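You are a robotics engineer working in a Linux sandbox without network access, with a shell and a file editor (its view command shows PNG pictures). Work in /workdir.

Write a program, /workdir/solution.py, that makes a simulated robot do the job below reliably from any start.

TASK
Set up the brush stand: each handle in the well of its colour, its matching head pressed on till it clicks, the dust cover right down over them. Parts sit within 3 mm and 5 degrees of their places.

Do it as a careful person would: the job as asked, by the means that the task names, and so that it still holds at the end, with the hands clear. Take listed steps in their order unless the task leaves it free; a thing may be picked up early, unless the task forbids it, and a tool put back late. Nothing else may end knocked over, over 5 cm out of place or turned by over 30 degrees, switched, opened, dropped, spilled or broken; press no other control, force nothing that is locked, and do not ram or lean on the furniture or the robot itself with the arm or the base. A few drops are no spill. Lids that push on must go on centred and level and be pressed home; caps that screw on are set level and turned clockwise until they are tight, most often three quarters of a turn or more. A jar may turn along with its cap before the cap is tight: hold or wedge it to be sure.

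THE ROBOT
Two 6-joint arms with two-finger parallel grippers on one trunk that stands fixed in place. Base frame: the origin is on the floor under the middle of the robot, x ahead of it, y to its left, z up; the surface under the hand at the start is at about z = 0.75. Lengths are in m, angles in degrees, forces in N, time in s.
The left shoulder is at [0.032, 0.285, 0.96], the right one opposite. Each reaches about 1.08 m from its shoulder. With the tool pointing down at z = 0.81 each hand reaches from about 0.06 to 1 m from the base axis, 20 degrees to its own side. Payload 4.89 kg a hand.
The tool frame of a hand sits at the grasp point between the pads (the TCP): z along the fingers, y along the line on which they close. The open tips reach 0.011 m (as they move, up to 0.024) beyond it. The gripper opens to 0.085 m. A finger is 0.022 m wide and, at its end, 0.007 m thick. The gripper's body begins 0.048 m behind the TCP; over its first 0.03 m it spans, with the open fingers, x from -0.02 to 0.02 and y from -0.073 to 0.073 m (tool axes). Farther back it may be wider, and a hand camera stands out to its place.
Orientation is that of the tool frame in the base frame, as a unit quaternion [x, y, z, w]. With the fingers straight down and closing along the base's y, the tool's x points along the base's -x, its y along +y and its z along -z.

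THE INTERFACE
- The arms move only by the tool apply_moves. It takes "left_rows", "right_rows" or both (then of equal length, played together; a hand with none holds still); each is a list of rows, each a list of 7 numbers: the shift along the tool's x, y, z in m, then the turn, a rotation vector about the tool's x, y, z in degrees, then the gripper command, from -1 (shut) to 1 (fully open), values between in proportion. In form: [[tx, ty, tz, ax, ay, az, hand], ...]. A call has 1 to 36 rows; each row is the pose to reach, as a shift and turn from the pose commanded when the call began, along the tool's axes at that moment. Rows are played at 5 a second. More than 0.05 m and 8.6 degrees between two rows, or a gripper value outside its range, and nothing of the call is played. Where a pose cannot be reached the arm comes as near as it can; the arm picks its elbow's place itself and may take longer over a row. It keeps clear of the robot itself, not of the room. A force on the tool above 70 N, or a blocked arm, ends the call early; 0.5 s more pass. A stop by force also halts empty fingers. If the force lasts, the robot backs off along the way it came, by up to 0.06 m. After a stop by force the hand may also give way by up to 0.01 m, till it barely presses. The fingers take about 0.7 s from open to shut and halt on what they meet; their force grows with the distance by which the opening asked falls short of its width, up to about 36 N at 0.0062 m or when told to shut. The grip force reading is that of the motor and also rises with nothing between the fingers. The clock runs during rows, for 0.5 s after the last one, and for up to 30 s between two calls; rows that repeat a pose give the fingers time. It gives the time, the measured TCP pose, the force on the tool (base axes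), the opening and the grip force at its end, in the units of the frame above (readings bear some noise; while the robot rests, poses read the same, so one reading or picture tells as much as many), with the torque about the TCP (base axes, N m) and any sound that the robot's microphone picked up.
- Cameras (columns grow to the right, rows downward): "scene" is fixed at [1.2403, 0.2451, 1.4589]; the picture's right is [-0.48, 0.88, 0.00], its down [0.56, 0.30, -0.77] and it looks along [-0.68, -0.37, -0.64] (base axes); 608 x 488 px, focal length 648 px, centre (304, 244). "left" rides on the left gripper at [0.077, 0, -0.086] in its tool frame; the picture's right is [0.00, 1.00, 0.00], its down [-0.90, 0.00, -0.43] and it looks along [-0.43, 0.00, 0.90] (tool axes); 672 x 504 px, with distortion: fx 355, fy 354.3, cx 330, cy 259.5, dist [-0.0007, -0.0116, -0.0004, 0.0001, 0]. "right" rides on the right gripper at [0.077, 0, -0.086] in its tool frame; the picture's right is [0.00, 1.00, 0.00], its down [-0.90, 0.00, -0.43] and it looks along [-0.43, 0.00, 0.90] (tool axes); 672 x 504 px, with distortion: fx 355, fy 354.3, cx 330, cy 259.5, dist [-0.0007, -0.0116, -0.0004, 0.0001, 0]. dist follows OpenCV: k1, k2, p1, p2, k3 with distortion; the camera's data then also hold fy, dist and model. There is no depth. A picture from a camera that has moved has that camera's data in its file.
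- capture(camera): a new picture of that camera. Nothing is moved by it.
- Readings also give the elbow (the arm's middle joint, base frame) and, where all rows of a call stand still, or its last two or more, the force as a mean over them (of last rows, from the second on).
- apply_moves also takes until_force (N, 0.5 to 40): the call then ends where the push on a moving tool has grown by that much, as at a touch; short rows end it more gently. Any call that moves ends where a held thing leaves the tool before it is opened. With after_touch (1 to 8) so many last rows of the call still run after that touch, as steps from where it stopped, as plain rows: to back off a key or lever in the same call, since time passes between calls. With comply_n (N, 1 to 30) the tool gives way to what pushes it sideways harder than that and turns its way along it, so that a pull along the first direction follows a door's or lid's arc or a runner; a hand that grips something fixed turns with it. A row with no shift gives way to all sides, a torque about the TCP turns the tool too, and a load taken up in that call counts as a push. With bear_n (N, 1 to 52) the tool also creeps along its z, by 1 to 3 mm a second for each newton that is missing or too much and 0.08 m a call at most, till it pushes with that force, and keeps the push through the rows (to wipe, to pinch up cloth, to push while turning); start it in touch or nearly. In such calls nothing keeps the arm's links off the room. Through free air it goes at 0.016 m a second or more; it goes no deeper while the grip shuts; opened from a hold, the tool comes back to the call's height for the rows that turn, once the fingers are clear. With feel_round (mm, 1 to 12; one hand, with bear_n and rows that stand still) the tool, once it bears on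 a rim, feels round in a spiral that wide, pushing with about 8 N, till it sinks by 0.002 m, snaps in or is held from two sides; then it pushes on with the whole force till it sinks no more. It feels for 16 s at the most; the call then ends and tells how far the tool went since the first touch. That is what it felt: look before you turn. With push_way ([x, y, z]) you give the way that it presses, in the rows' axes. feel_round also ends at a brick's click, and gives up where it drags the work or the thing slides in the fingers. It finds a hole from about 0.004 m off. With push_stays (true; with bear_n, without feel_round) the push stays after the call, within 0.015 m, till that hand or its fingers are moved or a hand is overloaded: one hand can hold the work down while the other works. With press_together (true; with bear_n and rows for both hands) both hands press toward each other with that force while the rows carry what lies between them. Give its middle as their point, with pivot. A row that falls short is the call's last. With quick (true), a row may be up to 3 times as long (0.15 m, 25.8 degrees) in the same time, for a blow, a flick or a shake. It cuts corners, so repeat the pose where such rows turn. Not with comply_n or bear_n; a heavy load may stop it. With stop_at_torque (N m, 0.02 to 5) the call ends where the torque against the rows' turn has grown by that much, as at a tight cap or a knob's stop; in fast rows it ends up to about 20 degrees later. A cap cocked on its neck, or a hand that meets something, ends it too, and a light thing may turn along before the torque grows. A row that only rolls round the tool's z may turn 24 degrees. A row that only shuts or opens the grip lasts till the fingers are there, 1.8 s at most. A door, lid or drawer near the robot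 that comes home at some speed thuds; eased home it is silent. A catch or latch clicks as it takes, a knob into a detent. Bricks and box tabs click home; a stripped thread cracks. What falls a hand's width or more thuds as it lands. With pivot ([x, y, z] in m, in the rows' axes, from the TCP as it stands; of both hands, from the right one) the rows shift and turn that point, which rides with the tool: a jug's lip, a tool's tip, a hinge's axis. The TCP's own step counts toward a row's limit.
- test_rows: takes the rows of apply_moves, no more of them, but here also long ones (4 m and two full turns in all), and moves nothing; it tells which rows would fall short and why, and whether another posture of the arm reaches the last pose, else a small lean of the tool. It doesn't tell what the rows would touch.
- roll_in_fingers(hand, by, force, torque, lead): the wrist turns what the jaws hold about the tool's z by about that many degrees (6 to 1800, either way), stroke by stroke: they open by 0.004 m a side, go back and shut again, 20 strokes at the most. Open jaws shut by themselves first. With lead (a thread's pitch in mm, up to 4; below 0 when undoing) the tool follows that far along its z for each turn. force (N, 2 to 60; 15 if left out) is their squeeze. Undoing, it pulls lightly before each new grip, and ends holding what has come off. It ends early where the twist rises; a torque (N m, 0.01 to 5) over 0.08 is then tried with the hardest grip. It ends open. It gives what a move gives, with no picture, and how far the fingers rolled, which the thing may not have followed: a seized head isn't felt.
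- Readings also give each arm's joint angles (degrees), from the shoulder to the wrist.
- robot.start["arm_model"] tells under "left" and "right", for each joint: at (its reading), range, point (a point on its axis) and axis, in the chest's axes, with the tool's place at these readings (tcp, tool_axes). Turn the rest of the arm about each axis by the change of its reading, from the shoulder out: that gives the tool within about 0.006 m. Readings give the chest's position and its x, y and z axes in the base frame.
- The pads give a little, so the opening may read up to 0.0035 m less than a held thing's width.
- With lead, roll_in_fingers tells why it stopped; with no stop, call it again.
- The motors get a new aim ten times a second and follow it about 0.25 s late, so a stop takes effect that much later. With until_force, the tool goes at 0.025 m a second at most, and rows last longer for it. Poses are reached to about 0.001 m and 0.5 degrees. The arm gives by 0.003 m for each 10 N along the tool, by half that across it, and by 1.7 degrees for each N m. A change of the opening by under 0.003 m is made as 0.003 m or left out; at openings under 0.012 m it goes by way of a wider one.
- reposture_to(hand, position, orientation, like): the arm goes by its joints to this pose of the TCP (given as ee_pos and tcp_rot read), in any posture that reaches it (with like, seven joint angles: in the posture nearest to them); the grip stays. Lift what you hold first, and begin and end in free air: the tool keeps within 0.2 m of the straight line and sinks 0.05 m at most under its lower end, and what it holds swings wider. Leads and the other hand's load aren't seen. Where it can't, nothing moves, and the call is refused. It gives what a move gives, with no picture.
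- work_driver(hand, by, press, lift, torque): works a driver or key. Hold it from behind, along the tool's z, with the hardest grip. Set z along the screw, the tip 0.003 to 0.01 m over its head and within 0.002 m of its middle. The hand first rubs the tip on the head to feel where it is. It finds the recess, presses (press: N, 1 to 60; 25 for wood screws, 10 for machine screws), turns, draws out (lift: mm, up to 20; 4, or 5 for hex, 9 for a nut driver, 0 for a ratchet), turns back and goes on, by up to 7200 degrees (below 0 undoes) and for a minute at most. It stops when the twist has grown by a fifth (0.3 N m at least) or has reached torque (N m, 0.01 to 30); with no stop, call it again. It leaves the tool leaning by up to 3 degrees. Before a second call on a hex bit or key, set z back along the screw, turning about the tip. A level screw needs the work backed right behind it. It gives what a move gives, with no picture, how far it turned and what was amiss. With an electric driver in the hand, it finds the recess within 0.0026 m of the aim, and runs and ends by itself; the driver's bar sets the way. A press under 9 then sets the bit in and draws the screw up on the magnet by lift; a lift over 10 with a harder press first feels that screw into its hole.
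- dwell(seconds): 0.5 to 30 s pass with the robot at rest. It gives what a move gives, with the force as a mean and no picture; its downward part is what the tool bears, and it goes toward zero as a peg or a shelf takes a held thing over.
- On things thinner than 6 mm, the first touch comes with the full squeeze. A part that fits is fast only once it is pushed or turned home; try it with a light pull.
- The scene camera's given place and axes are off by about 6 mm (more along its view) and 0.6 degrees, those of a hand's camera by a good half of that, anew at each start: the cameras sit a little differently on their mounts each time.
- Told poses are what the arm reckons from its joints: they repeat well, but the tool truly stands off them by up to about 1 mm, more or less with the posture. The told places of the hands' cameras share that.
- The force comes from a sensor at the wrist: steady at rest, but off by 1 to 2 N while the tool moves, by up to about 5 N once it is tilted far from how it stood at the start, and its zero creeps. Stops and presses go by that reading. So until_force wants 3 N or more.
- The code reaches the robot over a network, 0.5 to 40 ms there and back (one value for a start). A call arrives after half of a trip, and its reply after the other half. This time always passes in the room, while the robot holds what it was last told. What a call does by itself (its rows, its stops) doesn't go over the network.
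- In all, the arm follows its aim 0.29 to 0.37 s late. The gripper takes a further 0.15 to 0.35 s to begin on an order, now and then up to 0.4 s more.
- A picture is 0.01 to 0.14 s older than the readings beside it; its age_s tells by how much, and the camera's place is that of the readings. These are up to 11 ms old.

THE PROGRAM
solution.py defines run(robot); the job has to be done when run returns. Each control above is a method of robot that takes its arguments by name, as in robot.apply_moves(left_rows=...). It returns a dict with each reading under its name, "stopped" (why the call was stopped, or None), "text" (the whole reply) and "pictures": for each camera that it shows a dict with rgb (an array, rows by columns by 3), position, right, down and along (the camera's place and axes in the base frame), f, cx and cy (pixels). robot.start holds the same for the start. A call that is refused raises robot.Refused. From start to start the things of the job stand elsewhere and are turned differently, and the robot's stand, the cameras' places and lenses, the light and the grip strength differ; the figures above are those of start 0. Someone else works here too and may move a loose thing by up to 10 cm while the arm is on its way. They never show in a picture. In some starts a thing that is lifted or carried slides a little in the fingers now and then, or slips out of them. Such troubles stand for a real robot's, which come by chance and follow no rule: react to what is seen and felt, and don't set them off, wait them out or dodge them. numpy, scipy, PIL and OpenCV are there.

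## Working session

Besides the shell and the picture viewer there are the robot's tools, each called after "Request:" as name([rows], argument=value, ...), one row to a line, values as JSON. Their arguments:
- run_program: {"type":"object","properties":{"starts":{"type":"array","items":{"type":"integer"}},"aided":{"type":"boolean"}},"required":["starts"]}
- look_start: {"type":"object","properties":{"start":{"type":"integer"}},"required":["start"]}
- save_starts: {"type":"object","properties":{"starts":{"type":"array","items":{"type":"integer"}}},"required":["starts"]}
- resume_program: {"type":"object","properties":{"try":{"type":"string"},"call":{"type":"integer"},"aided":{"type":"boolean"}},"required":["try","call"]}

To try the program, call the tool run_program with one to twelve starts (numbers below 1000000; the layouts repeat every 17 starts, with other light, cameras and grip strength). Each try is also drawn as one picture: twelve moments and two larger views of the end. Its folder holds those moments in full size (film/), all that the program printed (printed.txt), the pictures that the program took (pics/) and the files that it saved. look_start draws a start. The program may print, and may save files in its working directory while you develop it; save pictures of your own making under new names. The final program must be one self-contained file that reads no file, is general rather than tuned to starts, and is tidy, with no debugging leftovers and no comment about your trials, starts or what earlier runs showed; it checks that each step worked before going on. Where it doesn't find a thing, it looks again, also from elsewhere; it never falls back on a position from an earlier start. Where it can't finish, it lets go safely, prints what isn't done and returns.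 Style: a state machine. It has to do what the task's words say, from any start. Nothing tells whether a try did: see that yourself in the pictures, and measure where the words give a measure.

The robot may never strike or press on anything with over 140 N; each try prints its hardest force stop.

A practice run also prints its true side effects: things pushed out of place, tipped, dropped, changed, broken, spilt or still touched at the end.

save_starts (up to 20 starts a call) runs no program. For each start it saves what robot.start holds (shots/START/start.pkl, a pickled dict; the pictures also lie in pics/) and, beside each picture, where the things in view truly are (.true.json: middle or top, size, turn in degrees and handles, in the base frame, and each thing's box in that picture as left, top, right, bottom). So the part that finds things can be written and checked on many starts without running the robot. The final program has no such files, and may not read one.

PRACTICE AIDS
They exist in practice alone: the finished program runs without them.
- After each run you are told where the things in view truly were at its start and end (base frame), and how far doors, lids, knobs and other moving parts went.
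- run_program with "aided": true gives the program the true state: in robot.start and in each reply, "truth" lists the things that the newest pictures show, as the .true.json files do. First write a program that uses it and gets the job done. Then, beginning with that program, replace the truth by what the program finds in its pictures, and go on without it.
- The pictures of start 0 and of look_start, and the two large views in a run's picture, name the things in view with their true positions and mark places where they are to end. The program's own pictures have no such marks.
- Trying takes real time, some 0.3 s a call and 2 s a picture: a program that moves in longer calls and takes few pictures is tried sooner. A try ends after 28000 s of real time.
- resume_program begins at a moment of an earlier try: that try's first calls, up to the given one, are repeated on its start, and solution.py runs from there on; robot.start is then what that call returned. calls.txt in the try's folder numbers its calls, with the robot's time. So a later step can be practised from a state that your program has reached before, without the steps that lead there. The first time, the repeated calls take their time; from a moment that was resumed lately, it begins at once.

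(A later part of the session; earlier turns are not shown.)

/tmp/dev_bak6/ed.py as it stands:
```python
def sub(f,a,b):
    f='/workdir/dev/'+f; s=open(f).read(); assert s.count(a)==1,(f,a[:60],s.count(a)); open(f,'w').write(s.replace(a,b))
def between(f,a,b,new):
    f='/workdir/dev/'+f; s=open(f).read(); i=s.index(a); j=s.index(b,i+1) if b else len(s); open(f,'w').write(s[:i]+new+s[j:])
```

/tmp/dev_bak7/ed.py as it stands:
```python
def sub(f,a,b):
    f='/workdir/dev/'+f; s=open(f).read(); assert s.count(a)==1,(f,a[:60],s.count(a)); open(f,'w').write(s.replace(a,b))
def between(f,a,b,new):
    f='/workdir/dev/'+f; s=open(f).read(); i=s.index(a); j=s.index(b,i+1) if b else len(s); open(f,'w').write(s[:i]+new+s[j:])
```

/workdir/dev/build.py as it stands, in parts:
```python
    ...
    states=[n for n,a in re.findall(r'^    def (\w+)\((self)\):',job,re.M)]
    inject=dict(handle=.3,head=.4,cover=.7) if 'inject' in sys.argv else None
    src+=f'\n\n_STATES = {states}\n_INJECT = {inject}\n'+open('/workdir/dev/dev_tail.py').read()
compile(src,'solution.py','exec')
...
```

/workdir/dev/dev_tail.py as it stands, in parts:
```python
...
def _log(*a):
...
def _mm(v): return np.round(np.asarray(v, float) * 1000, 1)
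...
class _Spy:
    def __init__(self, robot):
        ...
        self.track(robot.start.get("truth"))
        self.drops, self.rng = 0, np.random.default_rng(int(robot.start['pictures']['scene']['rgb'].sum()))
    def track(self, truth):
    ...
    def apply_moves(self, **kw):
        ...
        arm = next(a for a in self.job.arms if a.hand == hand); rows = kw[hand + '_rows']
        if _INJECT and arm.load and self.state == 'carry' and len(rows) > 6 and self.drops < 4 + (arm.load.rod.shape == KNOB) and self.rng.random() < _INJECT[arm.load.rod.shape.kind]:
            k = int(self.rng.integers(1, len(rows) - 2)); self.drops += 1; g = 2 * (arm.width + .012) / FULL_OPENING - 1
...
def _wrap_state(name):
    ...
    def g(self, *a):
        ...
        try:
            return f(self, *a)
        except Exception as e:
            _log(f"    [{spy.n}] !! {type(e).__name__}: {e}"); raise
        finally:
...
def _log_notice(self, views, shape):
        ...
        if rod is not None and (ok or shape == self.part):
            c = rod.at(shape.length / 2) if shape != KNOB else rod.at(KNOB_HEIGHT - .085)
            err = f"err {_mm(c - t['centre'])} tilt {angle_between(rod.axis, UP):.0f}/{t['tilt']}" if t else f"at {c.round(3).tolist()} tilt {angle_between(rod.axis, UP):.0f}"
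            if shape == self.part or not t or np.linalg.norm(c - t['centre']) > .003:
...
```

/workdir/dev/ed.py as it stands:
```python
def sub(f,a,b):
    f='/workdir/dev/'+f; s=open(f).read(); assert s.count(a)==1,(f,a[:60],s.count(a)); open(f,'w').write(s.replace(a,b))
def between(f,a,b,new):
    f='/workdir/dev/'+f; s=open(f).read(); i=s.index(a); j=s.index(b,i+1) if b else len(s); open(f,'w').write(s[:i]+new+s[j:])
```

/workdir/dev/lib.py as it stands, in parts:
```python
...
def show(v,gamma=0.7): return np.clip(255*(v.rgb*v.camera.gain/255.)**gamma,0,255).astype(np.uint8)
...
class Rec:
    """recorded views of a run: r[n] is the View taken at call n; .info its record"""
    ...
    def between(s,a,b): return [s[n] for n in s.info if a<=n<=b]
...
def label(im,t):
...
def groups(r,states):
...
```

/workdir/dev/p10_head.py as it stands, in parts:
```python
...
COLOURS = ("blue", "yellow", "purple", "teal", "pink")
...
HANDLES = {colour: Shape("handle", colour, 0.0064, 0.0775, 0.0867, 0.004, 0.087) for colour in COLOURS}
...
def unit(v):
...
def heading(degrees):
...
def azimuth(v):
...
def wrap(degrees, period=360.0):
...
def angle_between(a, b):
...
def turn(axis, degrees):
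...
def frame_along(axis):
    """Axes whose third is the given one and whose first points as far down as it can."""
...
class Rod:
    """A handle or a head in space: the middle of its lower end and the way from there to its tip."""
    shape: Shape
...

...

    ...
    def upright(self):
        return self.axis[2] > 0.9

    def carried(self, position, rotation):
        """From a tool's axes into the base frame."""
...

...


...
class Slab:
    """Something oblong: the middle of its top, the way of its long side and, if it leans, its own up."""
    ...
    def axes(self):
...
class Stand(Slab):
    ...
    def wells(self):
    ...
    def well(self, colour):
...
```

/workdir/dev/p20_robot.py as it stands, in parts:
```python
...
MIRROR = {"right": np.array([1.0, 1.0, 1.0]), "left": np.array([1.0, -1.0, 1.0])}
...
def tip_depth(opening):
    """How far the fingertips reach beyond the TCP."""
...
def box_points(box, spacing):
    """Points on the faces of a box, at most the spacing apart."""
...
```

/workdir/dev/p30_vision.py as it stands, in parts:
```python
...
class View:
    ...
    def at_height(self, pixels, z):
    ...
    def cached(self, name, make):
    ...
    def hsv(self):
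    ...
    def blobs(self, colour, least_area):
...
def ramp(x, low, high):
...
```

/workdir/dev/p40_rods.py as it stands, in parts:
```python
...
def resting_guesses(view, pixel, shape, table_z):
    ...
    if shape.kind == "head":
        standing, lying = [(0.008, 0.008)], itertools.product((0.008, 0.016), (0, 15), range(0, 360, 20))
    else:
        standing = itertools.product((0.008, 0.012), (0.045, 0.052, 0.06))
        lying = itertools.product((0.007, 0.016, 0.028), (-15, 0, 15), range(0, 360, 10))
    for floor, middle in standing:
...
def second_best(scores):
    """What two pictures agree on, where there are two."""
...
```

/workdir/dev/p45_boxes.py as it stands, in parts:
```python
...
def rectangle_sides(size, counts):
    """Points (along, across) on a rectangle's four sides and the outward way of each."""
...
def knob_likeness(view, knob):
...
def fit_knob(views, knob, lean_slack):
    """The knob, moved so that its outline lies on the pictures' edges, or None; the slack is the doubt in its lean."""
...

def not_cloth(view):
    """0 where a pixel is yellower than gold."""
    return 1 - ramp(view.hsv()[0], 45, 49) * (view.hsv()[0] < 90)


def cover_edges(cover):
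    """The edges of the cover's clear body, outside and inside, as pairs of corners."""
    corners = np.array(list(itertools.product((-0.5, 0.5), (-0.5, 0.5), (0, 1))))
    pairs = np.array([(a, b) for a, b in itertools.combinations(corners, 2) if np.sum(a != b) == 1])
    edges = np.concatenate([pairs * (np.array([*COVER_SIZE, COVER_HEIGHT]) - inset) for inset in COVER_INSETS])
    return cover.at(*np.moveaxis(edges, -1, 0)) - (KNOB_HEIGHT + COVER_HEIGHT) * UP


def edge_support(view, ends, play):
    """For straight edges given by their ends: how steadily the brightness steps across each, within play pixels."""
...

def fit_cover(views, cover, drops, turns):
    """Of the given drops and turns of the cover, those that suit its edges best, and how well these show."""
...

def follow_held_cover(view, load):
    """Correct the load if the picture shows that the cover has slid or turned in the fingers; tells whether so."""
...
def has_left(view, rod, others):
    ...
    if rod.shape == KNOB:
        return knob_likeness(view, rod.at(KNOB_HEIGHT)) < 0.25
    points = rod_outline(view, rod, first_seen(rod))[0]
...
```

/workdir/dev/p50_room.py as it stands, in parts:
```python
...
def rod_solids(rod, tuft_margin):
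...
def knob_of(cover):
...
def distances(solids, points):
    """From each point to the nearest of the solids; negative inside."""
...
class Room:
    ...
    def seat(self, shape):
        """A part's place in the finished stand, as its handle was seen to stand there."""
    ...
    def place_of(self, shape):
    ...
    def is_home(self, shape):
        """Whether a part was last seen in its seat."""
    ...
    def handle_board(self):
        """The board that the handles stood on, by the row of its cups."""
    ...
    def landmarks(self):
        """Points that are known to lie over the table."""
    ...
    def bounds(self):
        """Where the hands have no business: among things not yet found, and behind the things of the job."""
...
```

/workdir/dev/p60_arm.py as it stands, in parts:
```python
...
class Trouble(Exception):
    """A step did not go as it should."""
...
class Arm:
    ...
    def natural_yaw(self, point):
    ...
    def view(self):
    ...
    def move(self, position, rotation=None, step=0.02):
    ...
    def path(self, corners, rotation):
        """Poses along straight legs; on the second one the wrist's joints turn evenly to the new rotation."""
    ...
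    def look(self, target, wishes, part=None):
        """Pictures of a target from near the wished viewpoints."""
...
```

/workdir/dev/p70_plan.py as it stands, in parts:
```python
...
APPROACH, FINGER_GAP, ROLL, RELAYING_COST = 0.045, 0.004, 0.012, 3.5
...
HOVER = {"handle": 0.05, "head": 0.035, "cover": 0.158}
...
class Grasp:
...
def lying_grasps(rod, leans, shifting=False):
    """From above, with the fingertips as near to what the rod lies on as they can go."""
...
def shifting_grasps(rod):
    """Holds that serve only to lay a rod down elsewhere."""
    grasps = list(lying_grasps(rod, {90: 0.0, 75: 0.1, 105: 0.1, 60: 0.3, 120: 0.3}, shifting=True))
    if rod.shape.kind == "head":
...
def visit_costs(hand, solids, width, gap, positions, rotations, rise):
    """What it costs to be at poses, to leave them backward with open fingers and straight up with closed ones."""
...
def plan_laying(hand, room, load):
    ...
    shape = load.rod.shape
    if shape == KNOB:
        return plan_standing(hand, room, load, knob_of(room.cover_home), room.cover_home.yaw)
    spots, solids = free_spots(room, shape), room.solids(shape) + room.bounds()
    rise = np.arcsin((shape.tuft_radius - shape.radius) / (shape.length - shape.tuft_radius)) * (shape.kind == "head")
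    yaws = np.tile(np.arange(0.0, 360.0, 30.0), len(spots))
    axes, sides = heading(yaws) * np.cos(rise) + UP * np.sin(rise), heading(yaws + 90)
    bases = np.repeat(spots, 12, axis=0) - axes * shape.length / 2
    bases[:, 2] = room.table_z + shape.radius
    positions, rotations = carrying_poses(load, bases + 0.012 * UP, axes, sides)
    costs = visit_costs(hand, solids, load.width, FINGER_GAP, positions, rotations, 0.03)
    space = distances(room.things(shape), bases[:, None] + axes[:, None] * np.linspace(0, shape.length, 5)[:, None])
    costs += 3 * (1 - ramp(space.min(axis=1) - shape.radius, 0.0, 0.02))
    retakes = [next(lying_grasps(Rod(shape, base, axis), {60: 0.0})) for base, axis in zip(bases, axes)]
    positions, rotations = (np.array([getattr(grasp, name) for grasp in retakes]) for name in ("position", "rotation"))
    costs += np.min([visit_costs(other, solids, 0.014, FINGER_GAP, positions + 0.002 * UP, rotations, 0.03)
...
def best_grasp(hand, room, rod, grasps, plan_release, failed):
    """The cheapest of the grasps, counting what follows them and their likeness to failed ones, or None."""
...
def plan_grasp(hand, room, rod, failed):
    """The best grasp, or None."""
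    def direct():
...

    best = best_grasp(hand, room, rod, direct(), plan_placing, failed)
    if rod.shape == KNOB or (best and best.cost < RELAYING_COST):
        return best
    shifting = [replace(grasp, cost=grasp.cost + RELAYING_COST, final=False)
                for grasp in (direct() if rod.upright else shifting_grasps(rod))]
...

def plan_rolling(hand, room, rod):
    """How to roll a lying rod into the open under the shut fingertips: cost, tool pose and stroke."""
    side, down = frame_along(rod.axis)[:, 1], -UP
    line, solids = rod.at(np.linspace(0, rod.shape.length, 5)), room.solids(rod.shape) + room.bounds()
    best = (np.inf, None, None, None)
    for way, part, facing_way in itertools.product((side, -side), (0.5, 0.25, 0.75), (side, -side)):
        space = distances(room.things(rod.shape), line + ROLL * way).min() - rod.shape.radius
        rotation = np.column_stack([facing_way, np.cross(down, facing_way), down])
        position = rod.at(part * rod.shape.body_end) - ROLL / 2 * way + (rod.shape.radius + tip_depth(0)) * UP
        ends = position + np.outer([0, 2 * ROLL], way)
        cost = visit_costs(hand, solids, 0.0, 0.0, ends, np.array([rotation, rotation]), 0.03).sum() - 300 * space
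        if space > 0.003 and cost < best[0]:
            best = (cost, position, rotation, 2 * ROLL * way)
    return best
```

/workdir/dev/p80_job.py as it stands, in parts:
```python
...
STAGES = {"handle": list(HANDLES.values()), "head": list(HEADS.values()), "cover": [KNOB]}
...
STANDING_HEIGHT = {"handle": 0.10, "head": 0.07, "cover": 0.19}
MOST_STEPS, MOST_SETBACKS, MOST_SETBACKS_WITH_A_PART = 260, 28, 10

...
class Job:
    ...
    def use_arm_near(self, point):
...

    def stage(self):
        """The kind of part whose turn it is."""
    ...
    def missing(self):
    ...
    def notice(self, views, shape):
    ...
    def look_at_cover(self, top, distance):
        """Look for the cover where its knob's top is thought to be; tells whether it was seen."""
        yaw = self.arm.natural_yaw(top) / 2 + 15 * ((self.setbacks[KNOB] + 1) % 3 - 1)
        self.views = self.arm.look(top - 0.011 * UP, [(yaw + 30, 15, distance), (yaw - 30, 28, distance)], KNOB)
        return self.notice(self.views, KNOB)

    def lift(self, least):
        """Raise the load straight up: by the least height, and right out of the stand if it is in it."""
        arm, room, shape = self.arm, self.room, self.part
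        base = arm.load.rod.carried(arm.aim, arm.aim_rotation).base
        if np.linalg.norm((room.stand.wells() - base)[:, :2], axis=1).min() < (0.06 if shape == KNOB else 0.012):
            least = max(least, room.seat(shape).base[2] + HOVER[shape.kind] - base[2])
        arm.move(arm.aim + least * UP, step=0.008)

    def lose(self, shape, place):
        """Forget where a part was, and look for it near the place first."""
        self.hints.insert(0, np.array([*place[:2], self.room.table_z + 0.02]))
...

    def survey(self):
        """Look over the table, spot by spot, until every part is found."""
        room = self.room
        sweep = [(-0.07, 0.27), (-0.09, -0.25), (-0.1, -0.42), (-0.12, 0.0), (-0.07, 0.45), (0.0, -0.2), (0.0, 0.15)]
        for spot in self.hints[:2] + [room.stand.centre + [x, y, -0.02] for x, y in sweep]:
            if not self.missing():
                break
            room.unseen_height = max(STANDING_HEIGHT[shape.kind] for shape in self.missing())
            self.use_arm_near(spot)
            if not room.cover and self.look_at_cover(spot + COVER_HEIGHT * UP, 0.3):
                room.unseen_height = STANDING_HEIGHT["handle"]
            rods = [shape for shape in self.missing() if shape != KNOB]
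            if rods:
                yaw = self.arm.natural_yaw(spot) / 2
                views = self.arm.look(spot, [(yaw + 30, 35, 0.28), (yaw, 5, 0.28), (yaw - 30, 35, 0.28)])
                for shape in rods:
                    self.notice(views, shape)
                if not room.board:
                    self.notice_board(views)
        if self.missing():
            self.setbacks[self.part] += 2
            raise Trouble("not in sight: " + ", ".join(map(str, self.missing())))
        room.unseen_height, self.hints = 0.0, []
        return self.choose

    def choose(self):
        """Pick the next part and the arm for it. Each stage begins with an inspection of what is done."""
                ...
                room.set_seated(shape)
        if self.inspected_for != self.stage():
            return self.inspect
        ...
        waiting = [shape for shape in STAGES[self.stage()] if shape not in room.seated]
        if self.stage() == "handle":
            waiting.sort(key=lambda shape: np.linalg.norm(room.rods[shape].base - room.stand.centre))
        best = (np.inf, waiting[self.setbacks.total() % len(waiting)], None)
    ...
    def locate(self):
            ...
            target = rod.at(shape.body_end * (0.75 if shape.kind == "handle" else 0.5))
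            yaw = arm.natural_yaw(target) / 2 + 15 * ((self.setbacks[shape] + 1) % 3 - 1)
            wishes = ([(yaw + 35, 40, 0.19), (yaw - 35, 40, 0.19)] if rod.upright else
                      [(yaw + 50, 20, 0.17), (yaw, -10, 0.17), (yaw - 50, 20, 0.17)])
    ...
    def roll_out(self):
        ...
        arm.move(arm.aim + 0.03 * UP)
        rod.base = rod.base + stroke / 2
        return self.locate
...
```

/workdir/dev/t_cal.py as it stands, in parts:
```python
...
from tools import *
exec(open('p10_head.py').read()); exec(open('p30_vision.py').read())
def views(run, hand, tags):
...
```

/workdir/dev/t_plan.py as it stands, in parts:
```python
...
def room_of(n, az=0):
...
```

```bash
cd /workdir/dev && python3 - <<'E'
from ed import *
between('p45_boxes.py','def not_cloth','def edge_support','''def not_cloth(view):
    """0 where a pixel is yellower than gold."""
    return view.cached("not cloth", lambda: 1 - ramp(view.hsv()[0], 45, 49) * (view.hsv()[0] < 90))


def cover_edges(cover):
    """The edges of the cover's clear body, outside and inside, as pairs of corners."""
    corners = np.array(list(itertools.product((-0.5, 0.5), (-0.5, 0.5), (0, 1))))
    pairs = np.array([(a, b) for a, b in itertools.combinations(corners, 2) if np.sum(a != b) == 1])
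    edges = np.concatenate([pairs * (np.array([*COVER_SIZE, COVER_HEIGHT]) - inset) for inset in COVER_INSETS])
    return cover.at(*np.moveaxis(edges - (KNOB_HEIGHT + COVER_HEIGHT) * UP, -1, 0))


''')
between('p45_boxes.py','def fit_cover','def follow_held_cover','''def cover_support(views, cover, play):
    """How well the pictures show the cover's edges."""
    edges = cover_edges(cover)
    return np.mean([edge_support(view, edges, play).sum() for view in views])


def fit_cover(views, cover, drops, turns):
    """Of the given drops and turns of the cover, those that suit its edges best, and how well these show."""
    def tried(drops, turns, play):
        grid = np.array(list(itertools.product(drops, turns)))
        covers = [replace(cover, centre=cover.centre - drop * UP, yaw=cover.yaw + turned) for drop, turned in grid]
        return grid, np.array([cover_support(views, moved, play) for moved in covers])

    grid, scores = tried(drops, turns, 3)
    drop, turned = grid[np.argmax(scores)]
    grid, scores = tried(drop + np.linspace(-0.0015, 0.0015, 7), turned + np.linspace(-2, 2, 21), 1.5)
    return *np.average(grid, axis=0, weights=np.maximum(scores - 0.93 * scores.max(), 1e-9)), scores.max()


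def fit_lean(views, cover):
    """The cover, swung about its knob until its edges show best, and how well they show."""
    random, middle = np.random.default_rng(0), knob_of(cover).at(KNOB_HEIGHT / 2)
    for sigma, play in [(0.05, 7), (0.035, 5), (0.02, 3), (0.012, 2), (0.006, 1.5)]:
        swung = Rot.from_rotvec(random.normal(0, sigma, (80, 3))).as_matrix() @ cover.axes()
        covers = [Slab(middle + KNOB_HEIGHT / 2 * axes[:, 2], azimuth(axes[:, 0]), up=axes[:, 2]) for axes in swung]
        cover = max([cover] + covers, key=lambda option: cover_support(views, option, play))
    return cover, cover_support(views, cover, 1.5)


def find_cover(views, top_z):
    """The cover by its gold knob, whose top is expected near the given height, and by its faint edges."""
    def with_body(knob):
        cover = Slab(knob.at(KNOB_HEIGHT), 0.0, up=knob.axis)
        _, cover.yaw, support = fit_cover(views, cover, [0.0], np.arange(0.0, 180.0, 2.0))
        return cover, support

    guesses = [Rod(KNOB, view.at_height(pixel, z - 0.008)[0] - 0.014 * UP, UP) for view in views
               for pixel, _ in view.blobs("gold", 150) for z in top_z + np.array([-0.03, -0.01, 0.0, 0.015, 0.03])]
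    scores = [second_best([knob_likeness(view, guess) for view in views]) for guess in guesses]
    if not guesses or max(scores) < 0.2:
        return None
    plumb, leaning = (fit_knob(views, guesses[int(np.argmax(scores))], slack) for slack in (1e-5, 1.0))
    cover, support = with_body(replace(plumb, axis=UP)) if plumb else (None, 0.0)
    if leaning and len(views) > 1:
        other, better = fit_lean(views, with_body(leaning)[0])
        print(f"{support:.1f} {better:.1f} {angle_between(leaning.axis,UP):.1f} {angle_between(other.up,UP):.1f}",end=' ')
        if better > 1.25 * support and angle_between(other.up, UP) > 1.5:
            cover, support = other, better
    return cover if support > 2.0 else None


''')
sub('p45_boxes.py','return knob_likeness(view, rod.at(KNOB_HEIGHT)) < 0.25','return knob_likeness(view, rod) < 0.25')
E
cat > t_knob.py <<'E'
from lib import *
import os
for d in sorted(glob.glob('/workdir/runs/'+sys.argv[1]+'*')):
    if not os.path.exists(d+'/rec.pkl'): continue
    r=Rec(os.path.basename(d)); k=0
    for g in groups(r,('calibrate','locate','survey','inspect')):
        g=g[-2:]; V=[r[n] for n in g]; i=V[-1].info; t=i['truth'].get('dust cover')
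        if not t or len(g)<2 or not (i['part']==('cover','gold')) or k>int(sys.argv[2]): continue
        k+=1; print(os.path.basename(d),g[0],i['state'],end=' '); t0=time.time(); c=find_cover(V,.928)
        print(c and f"-> {angle_between(c.up,UP):.1f}/{t['tilt']} e{(1000*(c.at(0,0,-.085)-t['centre'])).round(1)} yaw {wrap(c.yaw-t['yaw'],180):.1f}", f'{time.time()-t0:.1f}s')
E
python3 t_knob.py 01[678] 3
```

```text
016_start100 248 locate 8.9 7.0 5.5 5.9 -> 0.0/0 e[ 0.3 -1.1 -0.7] yaw -0.3 1.3s
016_start100 336 inspect None 0.1s
016_start100 340 locate 9.0 9.0 3.6 0.3 -> 0.0/1 e[-1.2 -0.7 -0.3] yaw -0.2 1.3s
016_start100 358 inspect 7.0 7.2 1.1 0.4 -> 0.0/0 e[-0.4 -0.3 -0.4] yaw -0.0 1.3s
016_start20 230 locate 8.3 8.3 2.4 0.3 -> 0.0/0 e[ 0.3  0.4 -0.4] yaw 0.6 1.3s
016_start20 248 inspect 6.9 7.0 1.9 0.5 -> 0.0/0 e[ 0.3  0.2 -0.7] yaw 0.0 1.3s
016_start205 253 locate 8.7 8.7 3.7 0.1 -> 0.0/0 e[-0.7  0.4 -0.1] yaw 0.0 1.3s
016_start205 271 inspect 7.2 7.6 2.9 0.8 -> 0.0/0 e[ 0.3  0.3 -0.7] yaw -0.2 1.3s
016_start23 312 locate 8.8 8.9 2.5 0.3 -> 0.0/0 e[ 0.6  0.4 -0.5] yaw -0.2 1.3s
016_start23 333 inspect 7.6 7.7 1.1 0.4 -> 0.0/0 e[ 0.5  0.7 -0.2] yaw 0.2 1.3s
016_start307 435 locate 8.2 8.2 1.3 0.5 -> 0.0/0 e[ 0.9  0.6 -0.9] yaw -0.0 1.3s
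016_start31 237 locate 8.8 8.9 2.7 0.4 -> 0.0/0 e[ 1.1  0.4 -0.6] yaw 0.2 1.3s
016_start31 255 inspect 7.5 7.5 1.5 0.5 -> 0.0/0 e[-0.1 -0.9 -0.3] yaw -0.3 1.3s
017_start1001 249 locate 8.9 8.9 3.7 0.2 -> 0.0/0 e[ 0.4 -0.3 -0.7] yaw -0.0 1.4s
017_start1001 273 inspect 8.2 8.3 1.7 0.4 -> 0.0/0 e[ 0.5 -0.1 -0.7] yaw -0.1 1.4s
017_start1002 229 locate 8.5 8.6 2.5 0.4 -> 0.0/0 e[-0.1  0.1 -0.3] yaw 0.7 1.3s
017_start1002 247 inspect 7.7 8.0 1.3 0.7 -> 0.0/0 e[0.  0.9 0.2] yaw 0.2 1.3s
017_start1003 227 locate 8.2 8.5 1.8 0.6 -> 0.0/0 e[ 0.4 -0.4 -1.3] yaw -0.1 1.3s
017_start1003 245 inspect 7.1 7.4 0.6 0.7 -> 0.0/0 e[-0.3  0.3 -0.1] yaw -0.4 1.4s
017_start1005 266 locate 9.1 9.1 2.4 0.2 -> 0.0/0 e[-0.6  2.  -0.7] yaw 0.3 1.3s
017_start1005 284 inspect 7.8 7.9 1.7 0.7 -> 0.0/0 e[-0.6  1.5 -0.1] yaw 0.2 1.3s
017_start1007 237 locate 8.6 8.9 0.0 0.6 -> 0.0/0 e[-0.3  0.6 -0.7] yaw 0.1 1.3s
017_start1007 255 inspect 6.6 6.9 1.1 1.3 -> 0.0/0 e[-0.4  0.3 -0.4] yaw -0.6 1.4s
017_start1008 225 locate 8.6 8.9 2.2 0.4 -> 0.0/0 e[-1.   0.8 -0.8] yaw -0.2 1.3s
017_start1008 295 inspect None 0.1s
017_start1008 299 locate 8.4 8.6 1.0 0.5 -> 0.0/0 e[-0.3  0.9 -0.9] yaw 0.5 1.4s
017_start1008 317 inspect 7.0 7.4 0.7 0.7 -> 0.0/0 e[-0.5  0.3 -0.3] yaw -0.3 1.3s
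017_start1010 313 locate 8.8 9.1 1.2 0.5 -> 0.0/0 e[-0.3  1.1 -0.8] yaw -0.0 1.4s
017_start1010 331 inspect 7.1 7.4 0.7 1.1 -> 0.0/0 e[ 0.1  0.8 -1.6] yaw -0.5 1.4s
017_start1011 256 locate 8.4 8.5 2.8 0.4 -> 0.0/0 e[ 0.5 -0.3 -0.5] yaw 0.1 1.3s
017_start1011 274 inspect 7.2 7.2 1.4 0.4 -> 0.0/0 e[-0.3  0.2  0.4] yaw -0.4 1.4s
017_start307 289 locate 8.5 8.4 2.5 0.1 -> 0.0/0 e[-1.1 -0.3  0.6] yaw -0.0 1.3s
017_start307 301 survey 7.8 7.8 1.2 0.5 -> 0.0/0 e[ 0.4 -0.3 -0.6] yaw 0.2 1.3s
017_start307 307 inspect None 0.1s
017_start307 311 locate 8.3 8.4 2.8 0.5 -> 0.0/0 e[ 0.8 -0.1 -0.9] yaw 0.5 1.3s
018_start1014 455 locate 9.0 9.2 1.0 0.5 -> 0.0/0 e[ 0.9 -0.8 -1. ] yaw 0.2 1.3s
018_start1014 470 survey None 0.0s
018_start1014 477 survey None 0.0s
018_start1014 483 survey None 0.0s
018_start1016 393 locate 8.8 8.8 3.0 0.4 -> 0.0/0 e[ 0.1 -0.   0.2] yaw 0.6 1.3s
018_start1016 406 survey 3.1 5.7 19.8 21.5 -> 21.5/22 e[ 0.3 -0.1  0.3] yaw -0.3 1.3s
018_start1016 412 inspect 3.3 3.8 23.7 32.2 -> 0.0/22 e[ 16.3 -18.5  -5.6] yaw -54.8 1.4s
018_start1016 418 survey None 0.0s
018_start1023 416 locate 8.3 8.7 2.8 0.6 -> 0.0/0 e[ 0.2  0.1 -1.1] yaw 0.3 1.0s
018_start1023 429 survey 6.5 6.9 0.6 1.8 -> 0.0/1 e[ 0.6  2.  -2.6] yaw 0.7 1.3s
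018_start1023 435 inspect None 0.1s
018_start1023 439 locate 7.1 8.0 1.8 1.4 -> 0.0/1 e[-0.2  1.5 -1.6] yaw 0.5 1.3s
```

```bash
cd /workdir/dev && python3 - <<'E'
from ed import *
sub('p45_boxes.py','''        print(f"{support:.1f} {better:.1f} {angle_between(leaning.axis,UP):.1f} {angle_between(other.up,UP):.1f}",end=' ')
        if better > 1.25 * support''','''        if better > 1.15 * support''')
sub('p45_boxes.py','return cover if support > 2.0 else None','return cover if support > (4.0 if len(views) > 1 else 2.0) else None')
sub('p10_head.py','''        return self.axis[2] > 0.9
''','''        return self.shape == KNOB or self.axis[2] > 0.9
''')
sub('p10_head.py','"""A handle or a head in space:','"""A handle, a head or the knob in space:')
sub('p50_room.py','''        if shape == KNOB:
            return np.linalg.norm(error) < 0.005 and abs(wrap(self.cover.yaw - self.stand.yaw, 180)) < 5
        return np.linalg.norm(error) < 0.003 and abs(error[2]) < 0.0022 and angle_between(rod.axis, UP) < 5
''','''        if shape == KNOB:
            turned = wrap(self.cover.yaw - self.stand.yaw, 180)
            return np.linalg.norm(error) < 0.005 and abs(error[2]) < 0.0028 and abs(turned) < 5
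        return np.linalg.norm(error) < 0.003 and abs(error[2]) < 0.0022 and angle_between(rod.axis, UP) < 5

    def cover_in_the_way(self):
        """Whether the cover has come to rest by the stand, or on it without being right down."""
        return bool(self.cover and self.cover_home and not self.is_home(KNOB) and self.near_stand(knob_of(self.cover)))

    def near_stand(self, rod):
        """Whether a part may be caught in the stand or among its brushes."""
        apart = np.linalg.norm((self.stand.wells() - rod.base)[:, :2], axis=1).min()
        return apart < (0.14 if rod.shape == KNOB else 0.012)
''')
sub('p70_plan.py','''    best = best_grasp(hand, room, rod, direct(), plan_placing, failed)
    if rod.shape == KNOB or (best and best.cost < RELAYING_COST):
        return best
''','''    in_the_way = rod.shape == KNOB and room.cover_in_the_way()
    best = None if in_the_way else best_grasp(hand, room, rod, direct(), plan_placing, failed)
    if best and best.cost < RELAYING_COST:
        return best
''')
between('p80_job.py','    def lift(self','    def lose(self','''    def lift(self, least):
        """Raise the load by the least height, and right out of the stand if it is in it."""
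        arm, room, shape = self.arm, self.room, self.part
        rod = arm.load.rod.carried(arm.aim, arm.aim_rotation)
        way = rod.axis if rod.upright else UP
        if room.near_stand(rod):
            least = max(least, room.seat(shape).base[2] + HOVER[shape.kind] - rod.base[2])
        arm.move(arm.aim + least * way / way[2], step=0.008)

''')
between('p80_job.py','        if self.inspected_for != self.stage():','        if self.stage() == "handle":\n            waiting','''        if room.cover_in_the_way():
            waiting = [KNOB]
        elif self.inspected_for != self.stage():
            return self.inspect
        elif self.stage() == "done":
            return self.finish
        else:
            waiting = [shape for shape in STAGES[self.stage()] if shape not in room.seated]
''')
sub('p80_job.py','''        if self.stage() == "handle":
            waiting.sort(key=lambda shape: np.linalg.norm(room.rods[shape].base - room.stand.centre))''','''        if self.stage() == "handle":
            waiting.sort(key=lambda shape: np.linalg.norm(room.place_of(shape).base - room.stand.centre))''')
E
cat > t_mch.py <<'E'
"""Monte Carlo: can a dropped handle be taken?"""
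from t_plan import *
from multiprocessing import Pool
def scene(k):
    rng=np.random.default_rng(k); n=k%17; room=room_of(n)
    order=sorted(COLOURS,key=lambda c:np.linalg.norm(room.rods[HANDLES[c]].base-room.stand.centre)); j=rng.integers(5)
    for c in order[:j]: room.seated[HANDLES[c]]=np.zeros(3); room.rods.pop(HANDLES[c])
    sh=HANDLES[order[j]]; a=room.rods.pop(sh).base; b=room.stand.well(sh.colour)-[.03,0,0]
    things=room.things(sh); hb=room.handle_board(); front=room.landmarks()[:,0].min()-.03; s=np.linspace(.005,.082,12)
    for _ in range(3000):
        c=a+(b-a)*rng.uniform(0.1,1)+rng.normal(0,.03,3); yaw=rng.uniform(0,360); ax=heading(yaw)
        q=(c-hb.centre)@hb.axes(); on=abs(q[0])<.1175 and abs(q[1])<.085
        c[2]=.75+.0064+.008*on
        def gap(c,ax): return (distances(things,c+np.outer(s-.0435,ax)+.0008*UP)-.0064).min()
        if gap(c,ax)<0 or c[0]<front: continue
        way=np.cross(UP,ax)
        for step in range(int(rng.exponential(.04)/.001)):
            if gap(c+.001*way,ax)<0:
                for _ in range(rng.integers(0,30)):   # swing round along what it met
                    opts=[(turn(UP,d)@ax) for d in (-2,2)]; ax2=max(opts,key=lambda x:gap(c+.001*way,x))
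                    if gap(c+.001*way,ax2)<0: break
                    ax=ax2; c=c+.001*way
                break
            c=c+.001*way
        q=(c+np.outer([-.04,.04],ax)-hb.centre)@hb.axes()
        if c[0]<front or (on and (np.abs(q[:,0]).max()>.112 or np.abs(q[:,1]).max()>.08)): continue
        room.rods[sh]=Rod(sh,c-.0435*ax,ax); return room,sh,on
def one(k):
    room,sh,on=scene(k); rod=room.rods[sh]; steps=[]; t0=time.time()
    for _ in range(4):
        gs=[g for h in MIRROR if (g:=plan_grasp(h,room,rod,()))]
        if gs: steps.append('final' if min(gs,key=lambda g:g.cost).final else 'shift'); break
        best=min((plan_rolling(h,room,rod) for h in MIRROR),key=lambda x:x[0])
        if not np.isfinite(best[0]): steps.append('none'); break
        steps.append('roll'); rod.base=rod.base+best[3]/2
    return k,'on' if on else 'table','>'.join(steps),time.time()-t0
if __name__=='__main__':
    out=Pool(2).map(one,range(int(sys.argv[1])))
    print(sorted(Counter(o[1:3] for o in out).items()),'cpu max',max(o[3] for o in out))
    bad=[o[0] for o in out if not o[2].endswith(('final','shift'))]; print(len(bad),bad)
    ims=[]
    for k in bad[:24]:
        room,sh,on=scene(k); rod=room.rods[sh]; c=rod.at(.0435); g=np.stack(np.meshgrid(np.linspace(.15,-.15,200),np.linspace(.15,-.15,200),indexing='ij'),-1)
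        im=np.zeros((200,200,3),np.uint8)
        for z,v in [(.755,60),(.77,110),(.8,170),(.88,240)]:
            im[distances(room.things(sh),np.concatenate([g+c[:2],np.full((200,200,1),z)],-1))<0]=v
        im[distances(rod_solids(rod,0),np.concatenate([g+c[:2],np.full((200,200,1),c[2])],-1))<0]=(255,60,60)
        im[0]=im[:,0]=(0,0,255); ims.append(label(im,f'{k} {c[0]:.2f} {c[1]:.2f}'))
    if ims: save('a',grid(ims,6))
E
time python3 t_mch.py 170
```

```text
[(('on', 'none'), 7), (('table', 'final'), 70), (('table', 'none'), 18), (('table', 'roll>final'), 4), (('table', 'roll>roll>final'), 1), (('table', 'roll>roll>roll>final'), 1), (('table', 'roll>roll>shift'), 1), (('table', 'roll>shift'), 5), (('table', 'shift'), 63)] cpu max 9.470669031143188
25 [2, 16, 17, 38, 39, 42, 52, 55, 61, 67, 75, 80, 87, 91, 93, 102, 104, 106, 110, 112, 119, 137, 144, 159, 166]
real	4m8.600s
user	8m8.246s
sys	0m1.810s
```

View /workdir/view/a.png

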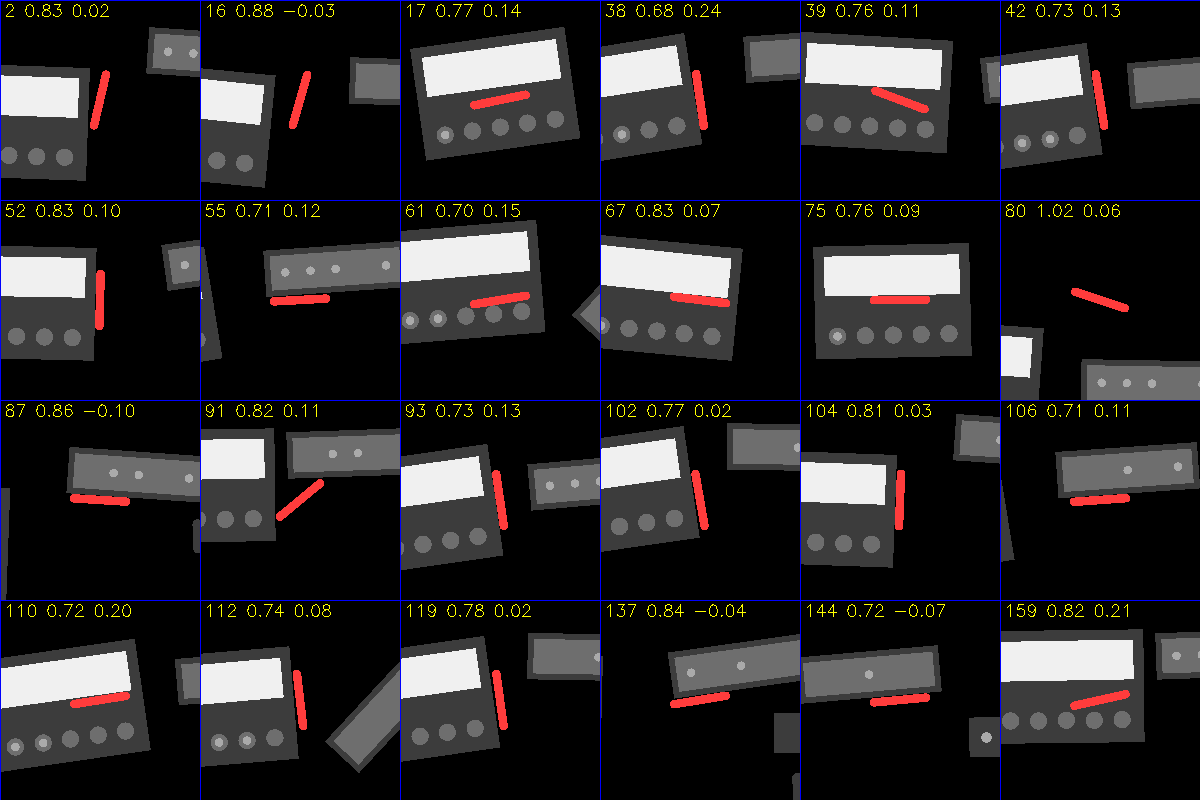

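```bash
cd /workdir/dev && python3 - <<'E'
from ed import *
between('p70_plan.py','def plan_rolling',None,'''def plan_rolling(hand, room, rod):
    """How to roll a lying rod into the open under the shut fingertips: cost, tool pose and stroke."""
    side, radius = frame_along(rod.axis)[:, 1], rod.shape.radius
    line, options = rod.at(np.linspace(0, rod.shape.length, 5)), []
    for way in (side, -side):
        space = distances(room.things(rod.shape), line + ROLL * way).min() - radius
        for part, sign, back, aside in itertools.product((0.5, 0.15, 0.85), (1, -1), (0, 12, 24), (0, -20, 20, -40, 40)):
            face = turn(np.cross(UP, way), back) @ np.column_stack([way, np.cross(-UP, way), -UP])
            rotation = face @ turn([1, 0, 0], aside) * [sign, sign, 1]
            edge = np.array([0.0, 0.0075 * np.sign(aside) * sign, tip_depth(0)])
            position = rod.at(part * rod.shape.body_end) - radius * face[:, 2] - ROLL / 2 * face[:, 0] - rotation @ edge
            cost = back / 20 + abs(aside) / 50 + abs(part - 0.5) - 300 * min(space, 0.015)
            options += [(cost, position, rotation, ROLL * (way + face[:, 0]))] * int(space > 0.003)
    if not options:
        return np.inf, None, None, None
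    costs, positions, rotations, strokes = map(np.array, zip(*options))
    solids = room.solids(rod.shape) + room.bounds()
    costs += sum(visit_costs(hand, solids, 0.0, 0.0, ends, rotations, 0.03) for ends in (positions, positions + strokes))
    best = np.argmin(costs)
    return costs[best], positions[best], rotations[best], strokes[best]
''')
sub('p70_plan.py','''    grasps = list(lying_grasps(rod, {90: 0.0, 75: 0.1, 105: 0.1, 60: 0.3, 120: 0.3}, shifting=True))''','''    grasps = list(lying_grasps(rod, {90: 0.0, 75: 0.1, 105: 0.1, 60: 0.3, 120: 0.3, 42: 0.7, 138: 0.7}, shifting=True))''')
E
cat > t_a.py <<'E'
from t_mch import *
# check contact geometry: the lowest point of the tip relative to the rod, for all options
room,sh,on=scene(52); rod=room.rods[sh]; way=frame_along(rod.axis)[:,1]; r=sh.radius
for sign,back,aside in itertools.product((1,-1),(0,24),(0,-40,40)):
    face = turn(np.cross(UP, way), back) @ np.column_stack([way, np.cross(-UP, way), -UP])
    rotation = face @ turn([1, 0, 0], aside) * [sign, sign, 1]
    edge = np.array([0.0, 0.0075 * np.sign(aside) * sign, tip_depth(0)])
    position = rod.at(.04) - r * face[:, 2] - ROLL / 2 * face[:, 0] - rotation @ edge
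    pts=box_points(np.array([(-.011,-.0075,0),(.011,.0075,.024)]),.0005)
    st=ROLL*(way+face[:,0]); moved=Rod(sh,rod.base+ROLL*way,rod.axis)
    print(sign,back,aside,round(np.linalg.det(rotation)),'z.way',round(rotation[:,2]@way,2),'gap',round(1000*distances(rod_solids(rod,0),position+pts@rotation.T).min(),2),round(1000*distances(rod_solids(moved,0),position+st+pts@rotation.T).min(),2))
E
python3 t_a.py; sed -i 's/^    out=Pool(2).map(one,range(int(sys.argv\[1\])))/    out=Pool(2).map(one,eval(sys.argv[1]))/; s/rod.base=rod.base+best\[3\]\/2/rod.base=rod.base+ROLL*unit(best[3]*[1,1,0])/' t_mch.py; time python3 t_mch.py "[2, 16, 17, 38, 39, 42, 52, 55, 61, 67, 75, 80, 87, 91, 93, 102, 104, 106, 110, 112, 119, 137, 144, 159, 166]"
```

```text
1 0 0 1 z.way 0.0 gap -0.0 -0.0
1 0 -40 1 z.way 0.0 gap -0.0 -0.0
1 0 40 1 z.way -0.0 gap -0.0 -0.0
1 24 0 1 z.way -0.41 gap -0.0 -0.0
1 24 -40 1 z.way -0.31 gap -0.0 -0.0
1 24 40 1 z.way -0.31 gap -0.0 -0.0
-1 0 0 1 z.way 0.0 gap -0.0 -0.0
-1 0 -40 1 z.way 0.0 gap -0.0 -0.0
-1 0 40 1 z.way -0.0 gap -0.0 -0.0
-1 24 0 1 z.way -0.41 gap -0.0 -0.0
-1 24 -40 1 z.way -0.31 gap -0.0 -0.0
-1 24 40 1 z.way -0.31 gap -0.0 -0.0
[(('on', 'none'), 7), (('table', 'none'), 1), (('table', 'roll>roll>shift'), 4), (('table', 'roll>shift'), 12), (('table', 'shift'), 1)] cpu max 13.359643936157227
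8 [17, 39, 61, 67, 75, 80, 110, 159]
real	1m16.989s
user	2m31.309s
sys	0m0.760s
```

```bash
cd /workdir/dev && python3 - <<'E'
from ed import *
between('p70_plan.py','def plan_rolling',None,'''def rolling_strokes(rod, way):
    """Shut fingertips on a lying rod, leaning back or aside, and the strokes that roll it the given way."""
    for part, sign, back, aside in itertools.product((0.5, 0.15, 0.85), (1, -1), (0, 12, 24), (0, -20, 20, -40, 40)):
        face = turn(np.cross(UP, way), back) @ np.column_stack([way, np.cross(-UP, way), -UP])
        rotation = face @ turn([1, 0, 0], aside) * [sign, sign, 1]
        contact = rod.at(part * rod.shape.body_end) - rod.shape.radius * face[:, 2]
        position = contact - ROLL / 2 * face[:, 0] - rotation @ [0.0, 0.0075 * np.sign(aside) * sign, tip_depth(0)]
        yield back / 20 + abs(aside) / 50 + abs(part - 0.5), position, rotation, ROLL * (way + face[:, 0])


def plan_rolling(hand, room, rod):
    """How to roll a lying rod into the open: cost, tool pose and stroke."""
    side, line = frame_along(rod.axis)[:, 1], rod.at(np.linspace(0, rod.shape.length, 5))
    solids, best = room.solids(rod.shape) + room.bounds(), (np.inf, None, None, None)
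    for way in (side, -side):
        space = distances(room.things(rod.shape), line + ROLL * way).min() - rod.shape.radius
        if space > 0.003:
            costs, starts, rotations, strokes = map(np.array, zip(*rolling_strokes(rod, way)))
            costs += sum(visit_costs(hand, solids, 0.0, 0.0, at, rotations, 0.03) for at in (starts, starts + strokes))
            options = zip(costs - 300 * min(space, 0.015), starts, rotations, strokes)
            best = min(best, *options, key=lambda option: option[0])
    return best
''')
sub('p80_job.py','rod.base = rod.base + stroke / 2','rod.base = rod.base + ROLL * unit(stroke * [1, 1, 0])')
sub('p40_rods.py','itertools.product((0.008, 0.016), (0, 15), range(0, 360, 20))','itertools.product((0.008, 0.016, 0.027, 0.049), (0, 15), range(0, 360, 20))')
sub('p40_rods.py','''        standing, lying = [(0.008, 0.008)], itertools''','''        standing = [(0.0, 0.008), (0.008, 0.008)]
        lying = itertools''')
sub('p40_rods.py','itertools.product((0.007, 0.016, 0.028), (-15, 0, 15)','itertools.product((0.007, 0.016, 0.028, 0.049), (-15, 0, 15)')
between('p80_job.py','    def survey(self):','    def choose(self):','''    def survey(self):
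        """Look over the table, spot by spot, until every part is found."""
        room = self.room
        for spot in self.hints[:2] + [room.stand.centre + [x, y, -0.02] for x, y in SURVEY_SPOTS]:
            if not self.missing():
                break
            room.unseen_height = max(STANDING_HEIGHT[shape.kind] for shape in self.missing())
            self.use_arm_near(spot)
            if not room.cover and self.look_at_cover(spot + COVER_HEIGHT * UP, 0.3):
                room.unseen_height = STANDING_HEIGHT["handle"]
            rods = [shape for shape in self.missing() if shape != KNOB]
            if rods:
                yaw = self.viewing_yaw(spot)
                views = self.arm.look(spot, [(yaw + 30, 35, 0.28), (yaw, 5, 0.28), (yaw - 30, 35, 0.28)])
                for shape in rods:
                    self.notice(views, shape)
                if not room.board:
                    self.notice_board(views)
        if self.missing():
            self.setbacks[self.part] += 1
            raise Trouble("not in sight: " + ", ".join(map(str, self.missing())))
        room.unseen_height, self.hints = 0.0, []
        return self.choose

''')
sub('p80_job.py','''MOST_STEPS, MOST''','''SURVEY_SPOTS = [(-0.07, 0.27), (-0.09, -0.25), (-0.1, -0.42), (-0.12, 0.0), (-0.07, 0.45), (0.0, -0.2), (0.0, 0.15),
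                (0.07, -0.06), (0.07, 0.06)]
MOST_STEPS, MOST''')
sub('p80_job.py','''    def stage(self):''','''    def viewing_yaw(self, point):
        """From which side to look at a point: after each setback, from another."""
        return self.arm.natural_yaw(point) / 2 + (0, 15, -15, 35, -35)[self.setbacks.total() % 5]

    def stage(self):''')
sub('p80_job.py','''        yaw = self.arm.natural_yaw(top) / 2 + 15 * ((self.setbacks[KNOB] + 1) % 3 - 1)
''','''        yaw = self.viewing_yaw(top)
''')
sub('p80_job.py','''            yaw = arm.natural_yaw(target) / 2 + 15 * ((self.setbacks[shape] + 1) % 3 - 1)
''','''            yaw = self.viewing_yaw(target)
''')
sub('p80_job.py','''(0, 15, -15, 35, -35)[self.setbacks.total() % 5]''','''(0, 15, -15, 35, -35)[self.setbacks[self.part] % 5]''')
E
grep -n "natural_yaw" p80_job.py; awk 'length>120{print FILENAME": "FNR": "length}' p[0-9]*.py; grep -h "MOVED" ../runs/01[1-8]*/log.txt | grep -v "handle#" | awk '{print}' | head -0; grep -l "NOT seen\|has been moved\|not where" ../runs/01[4-8]*/log.txt
```

```text
82:        return self.arm.natural_yaw(point) / 2 + (0, 15, -15, 35, -35)[self.setbacks[self.part] % 5]
163:            yaw = arm.natural_yaw(room.stand.centre) / 2
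270:            yaw = arm.natural_yaw(room.stand.centre) / 2
293:        yaw = arm.natural_yaw(room.stand.centre) / 2
../runs/015_start23/log.txt
../runs/017_start1005/log.txt
../runs/017_start307/log.txt
../runs/018_start1014/log.txt
../runs/018_start1020/log.txt
../runs/018_start1023/log.txt
```

```bash
cd /workdir/dev && python3 - <<'E'
from ed import *
s=open('p80_job.py').read().replace('yaw = arm.natural_yaw(room.stand.centre) / 2','yaw = self.viewing_yaw(room.stand.centre)'); open('p80_job.py','w').write(s)
sub('build.py',"inject=dict(handle=.3,head=.4,cover=.7) if 'inject' in sys.argv else None","inject=eval(sys.argv[2]) if 'inject' in sys.argv else None")
sub('dev_tail.py',"self.drops < 4 + (arm.load.rod.shape == KNOB) and self.rng.random() < _INJECT[arm.load.rod.shape.kind]","self.drops < _INJECT['most'] and self.rng.random() < _INJECT.get(arm.load.rod.shape.kind, 0)")
sub('dev_tail.py','''        try:
            return f(self, *a)
''','''        if _INJECT and name == 'carry' and self.part != KNOB and spy.shifts < 2 and spy.rng.random() < _INJECT.get('stand', 0):
            room, old = self.room, self.room.stand; room.stand = None; seated, room.seated = room.seated, {}; others = room.things(self.part); room.stand, room.seated = old, seated
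            for _ in range(50):
                new = Stand(old.centre + heading(spy.rng.uniform(0, 360)) * spy.rng.uniform(.02, .09), old.yaw + spy.rng.uniform(-15, 15), old.colours)
                if new.centre[0] < old.centre[0] + .02 and distances(others, new.at(*rectangle_sides(FLANGE_SIZE, (8, 3))[0].T, -.035)).min() > .02 and new.wells()[:, 0].min() > room.landmarks()[:, 0].min() + .01:
                    room.stand = new; spy.shifts += 1; _log(f"    NOTE stand memory shifted by {_mm(new.centre - old.centre)} {new.yaw - old.yaw:.0f}"); break
        try:
            return f(self, *a)
''')
sub('dev_tail.py',"self.drops, self.rng = 0,","self.shifts, self.drops, self.rng = 0, 0,")
sub('dev_tail.py','c = rod.at(shape.length / 2) if shape != KNOB else rod.at(KNOB_HEIGHT - .085)\n            err','c = rod.at(shape.length / 2) if shape != KNOB else rod.at(KNOB_HEIGHT - .085)\n            err')
E
python3 build.py inject "dict(most=3,cover=.85,stand=.15)"
```

```text
2256 lines
```

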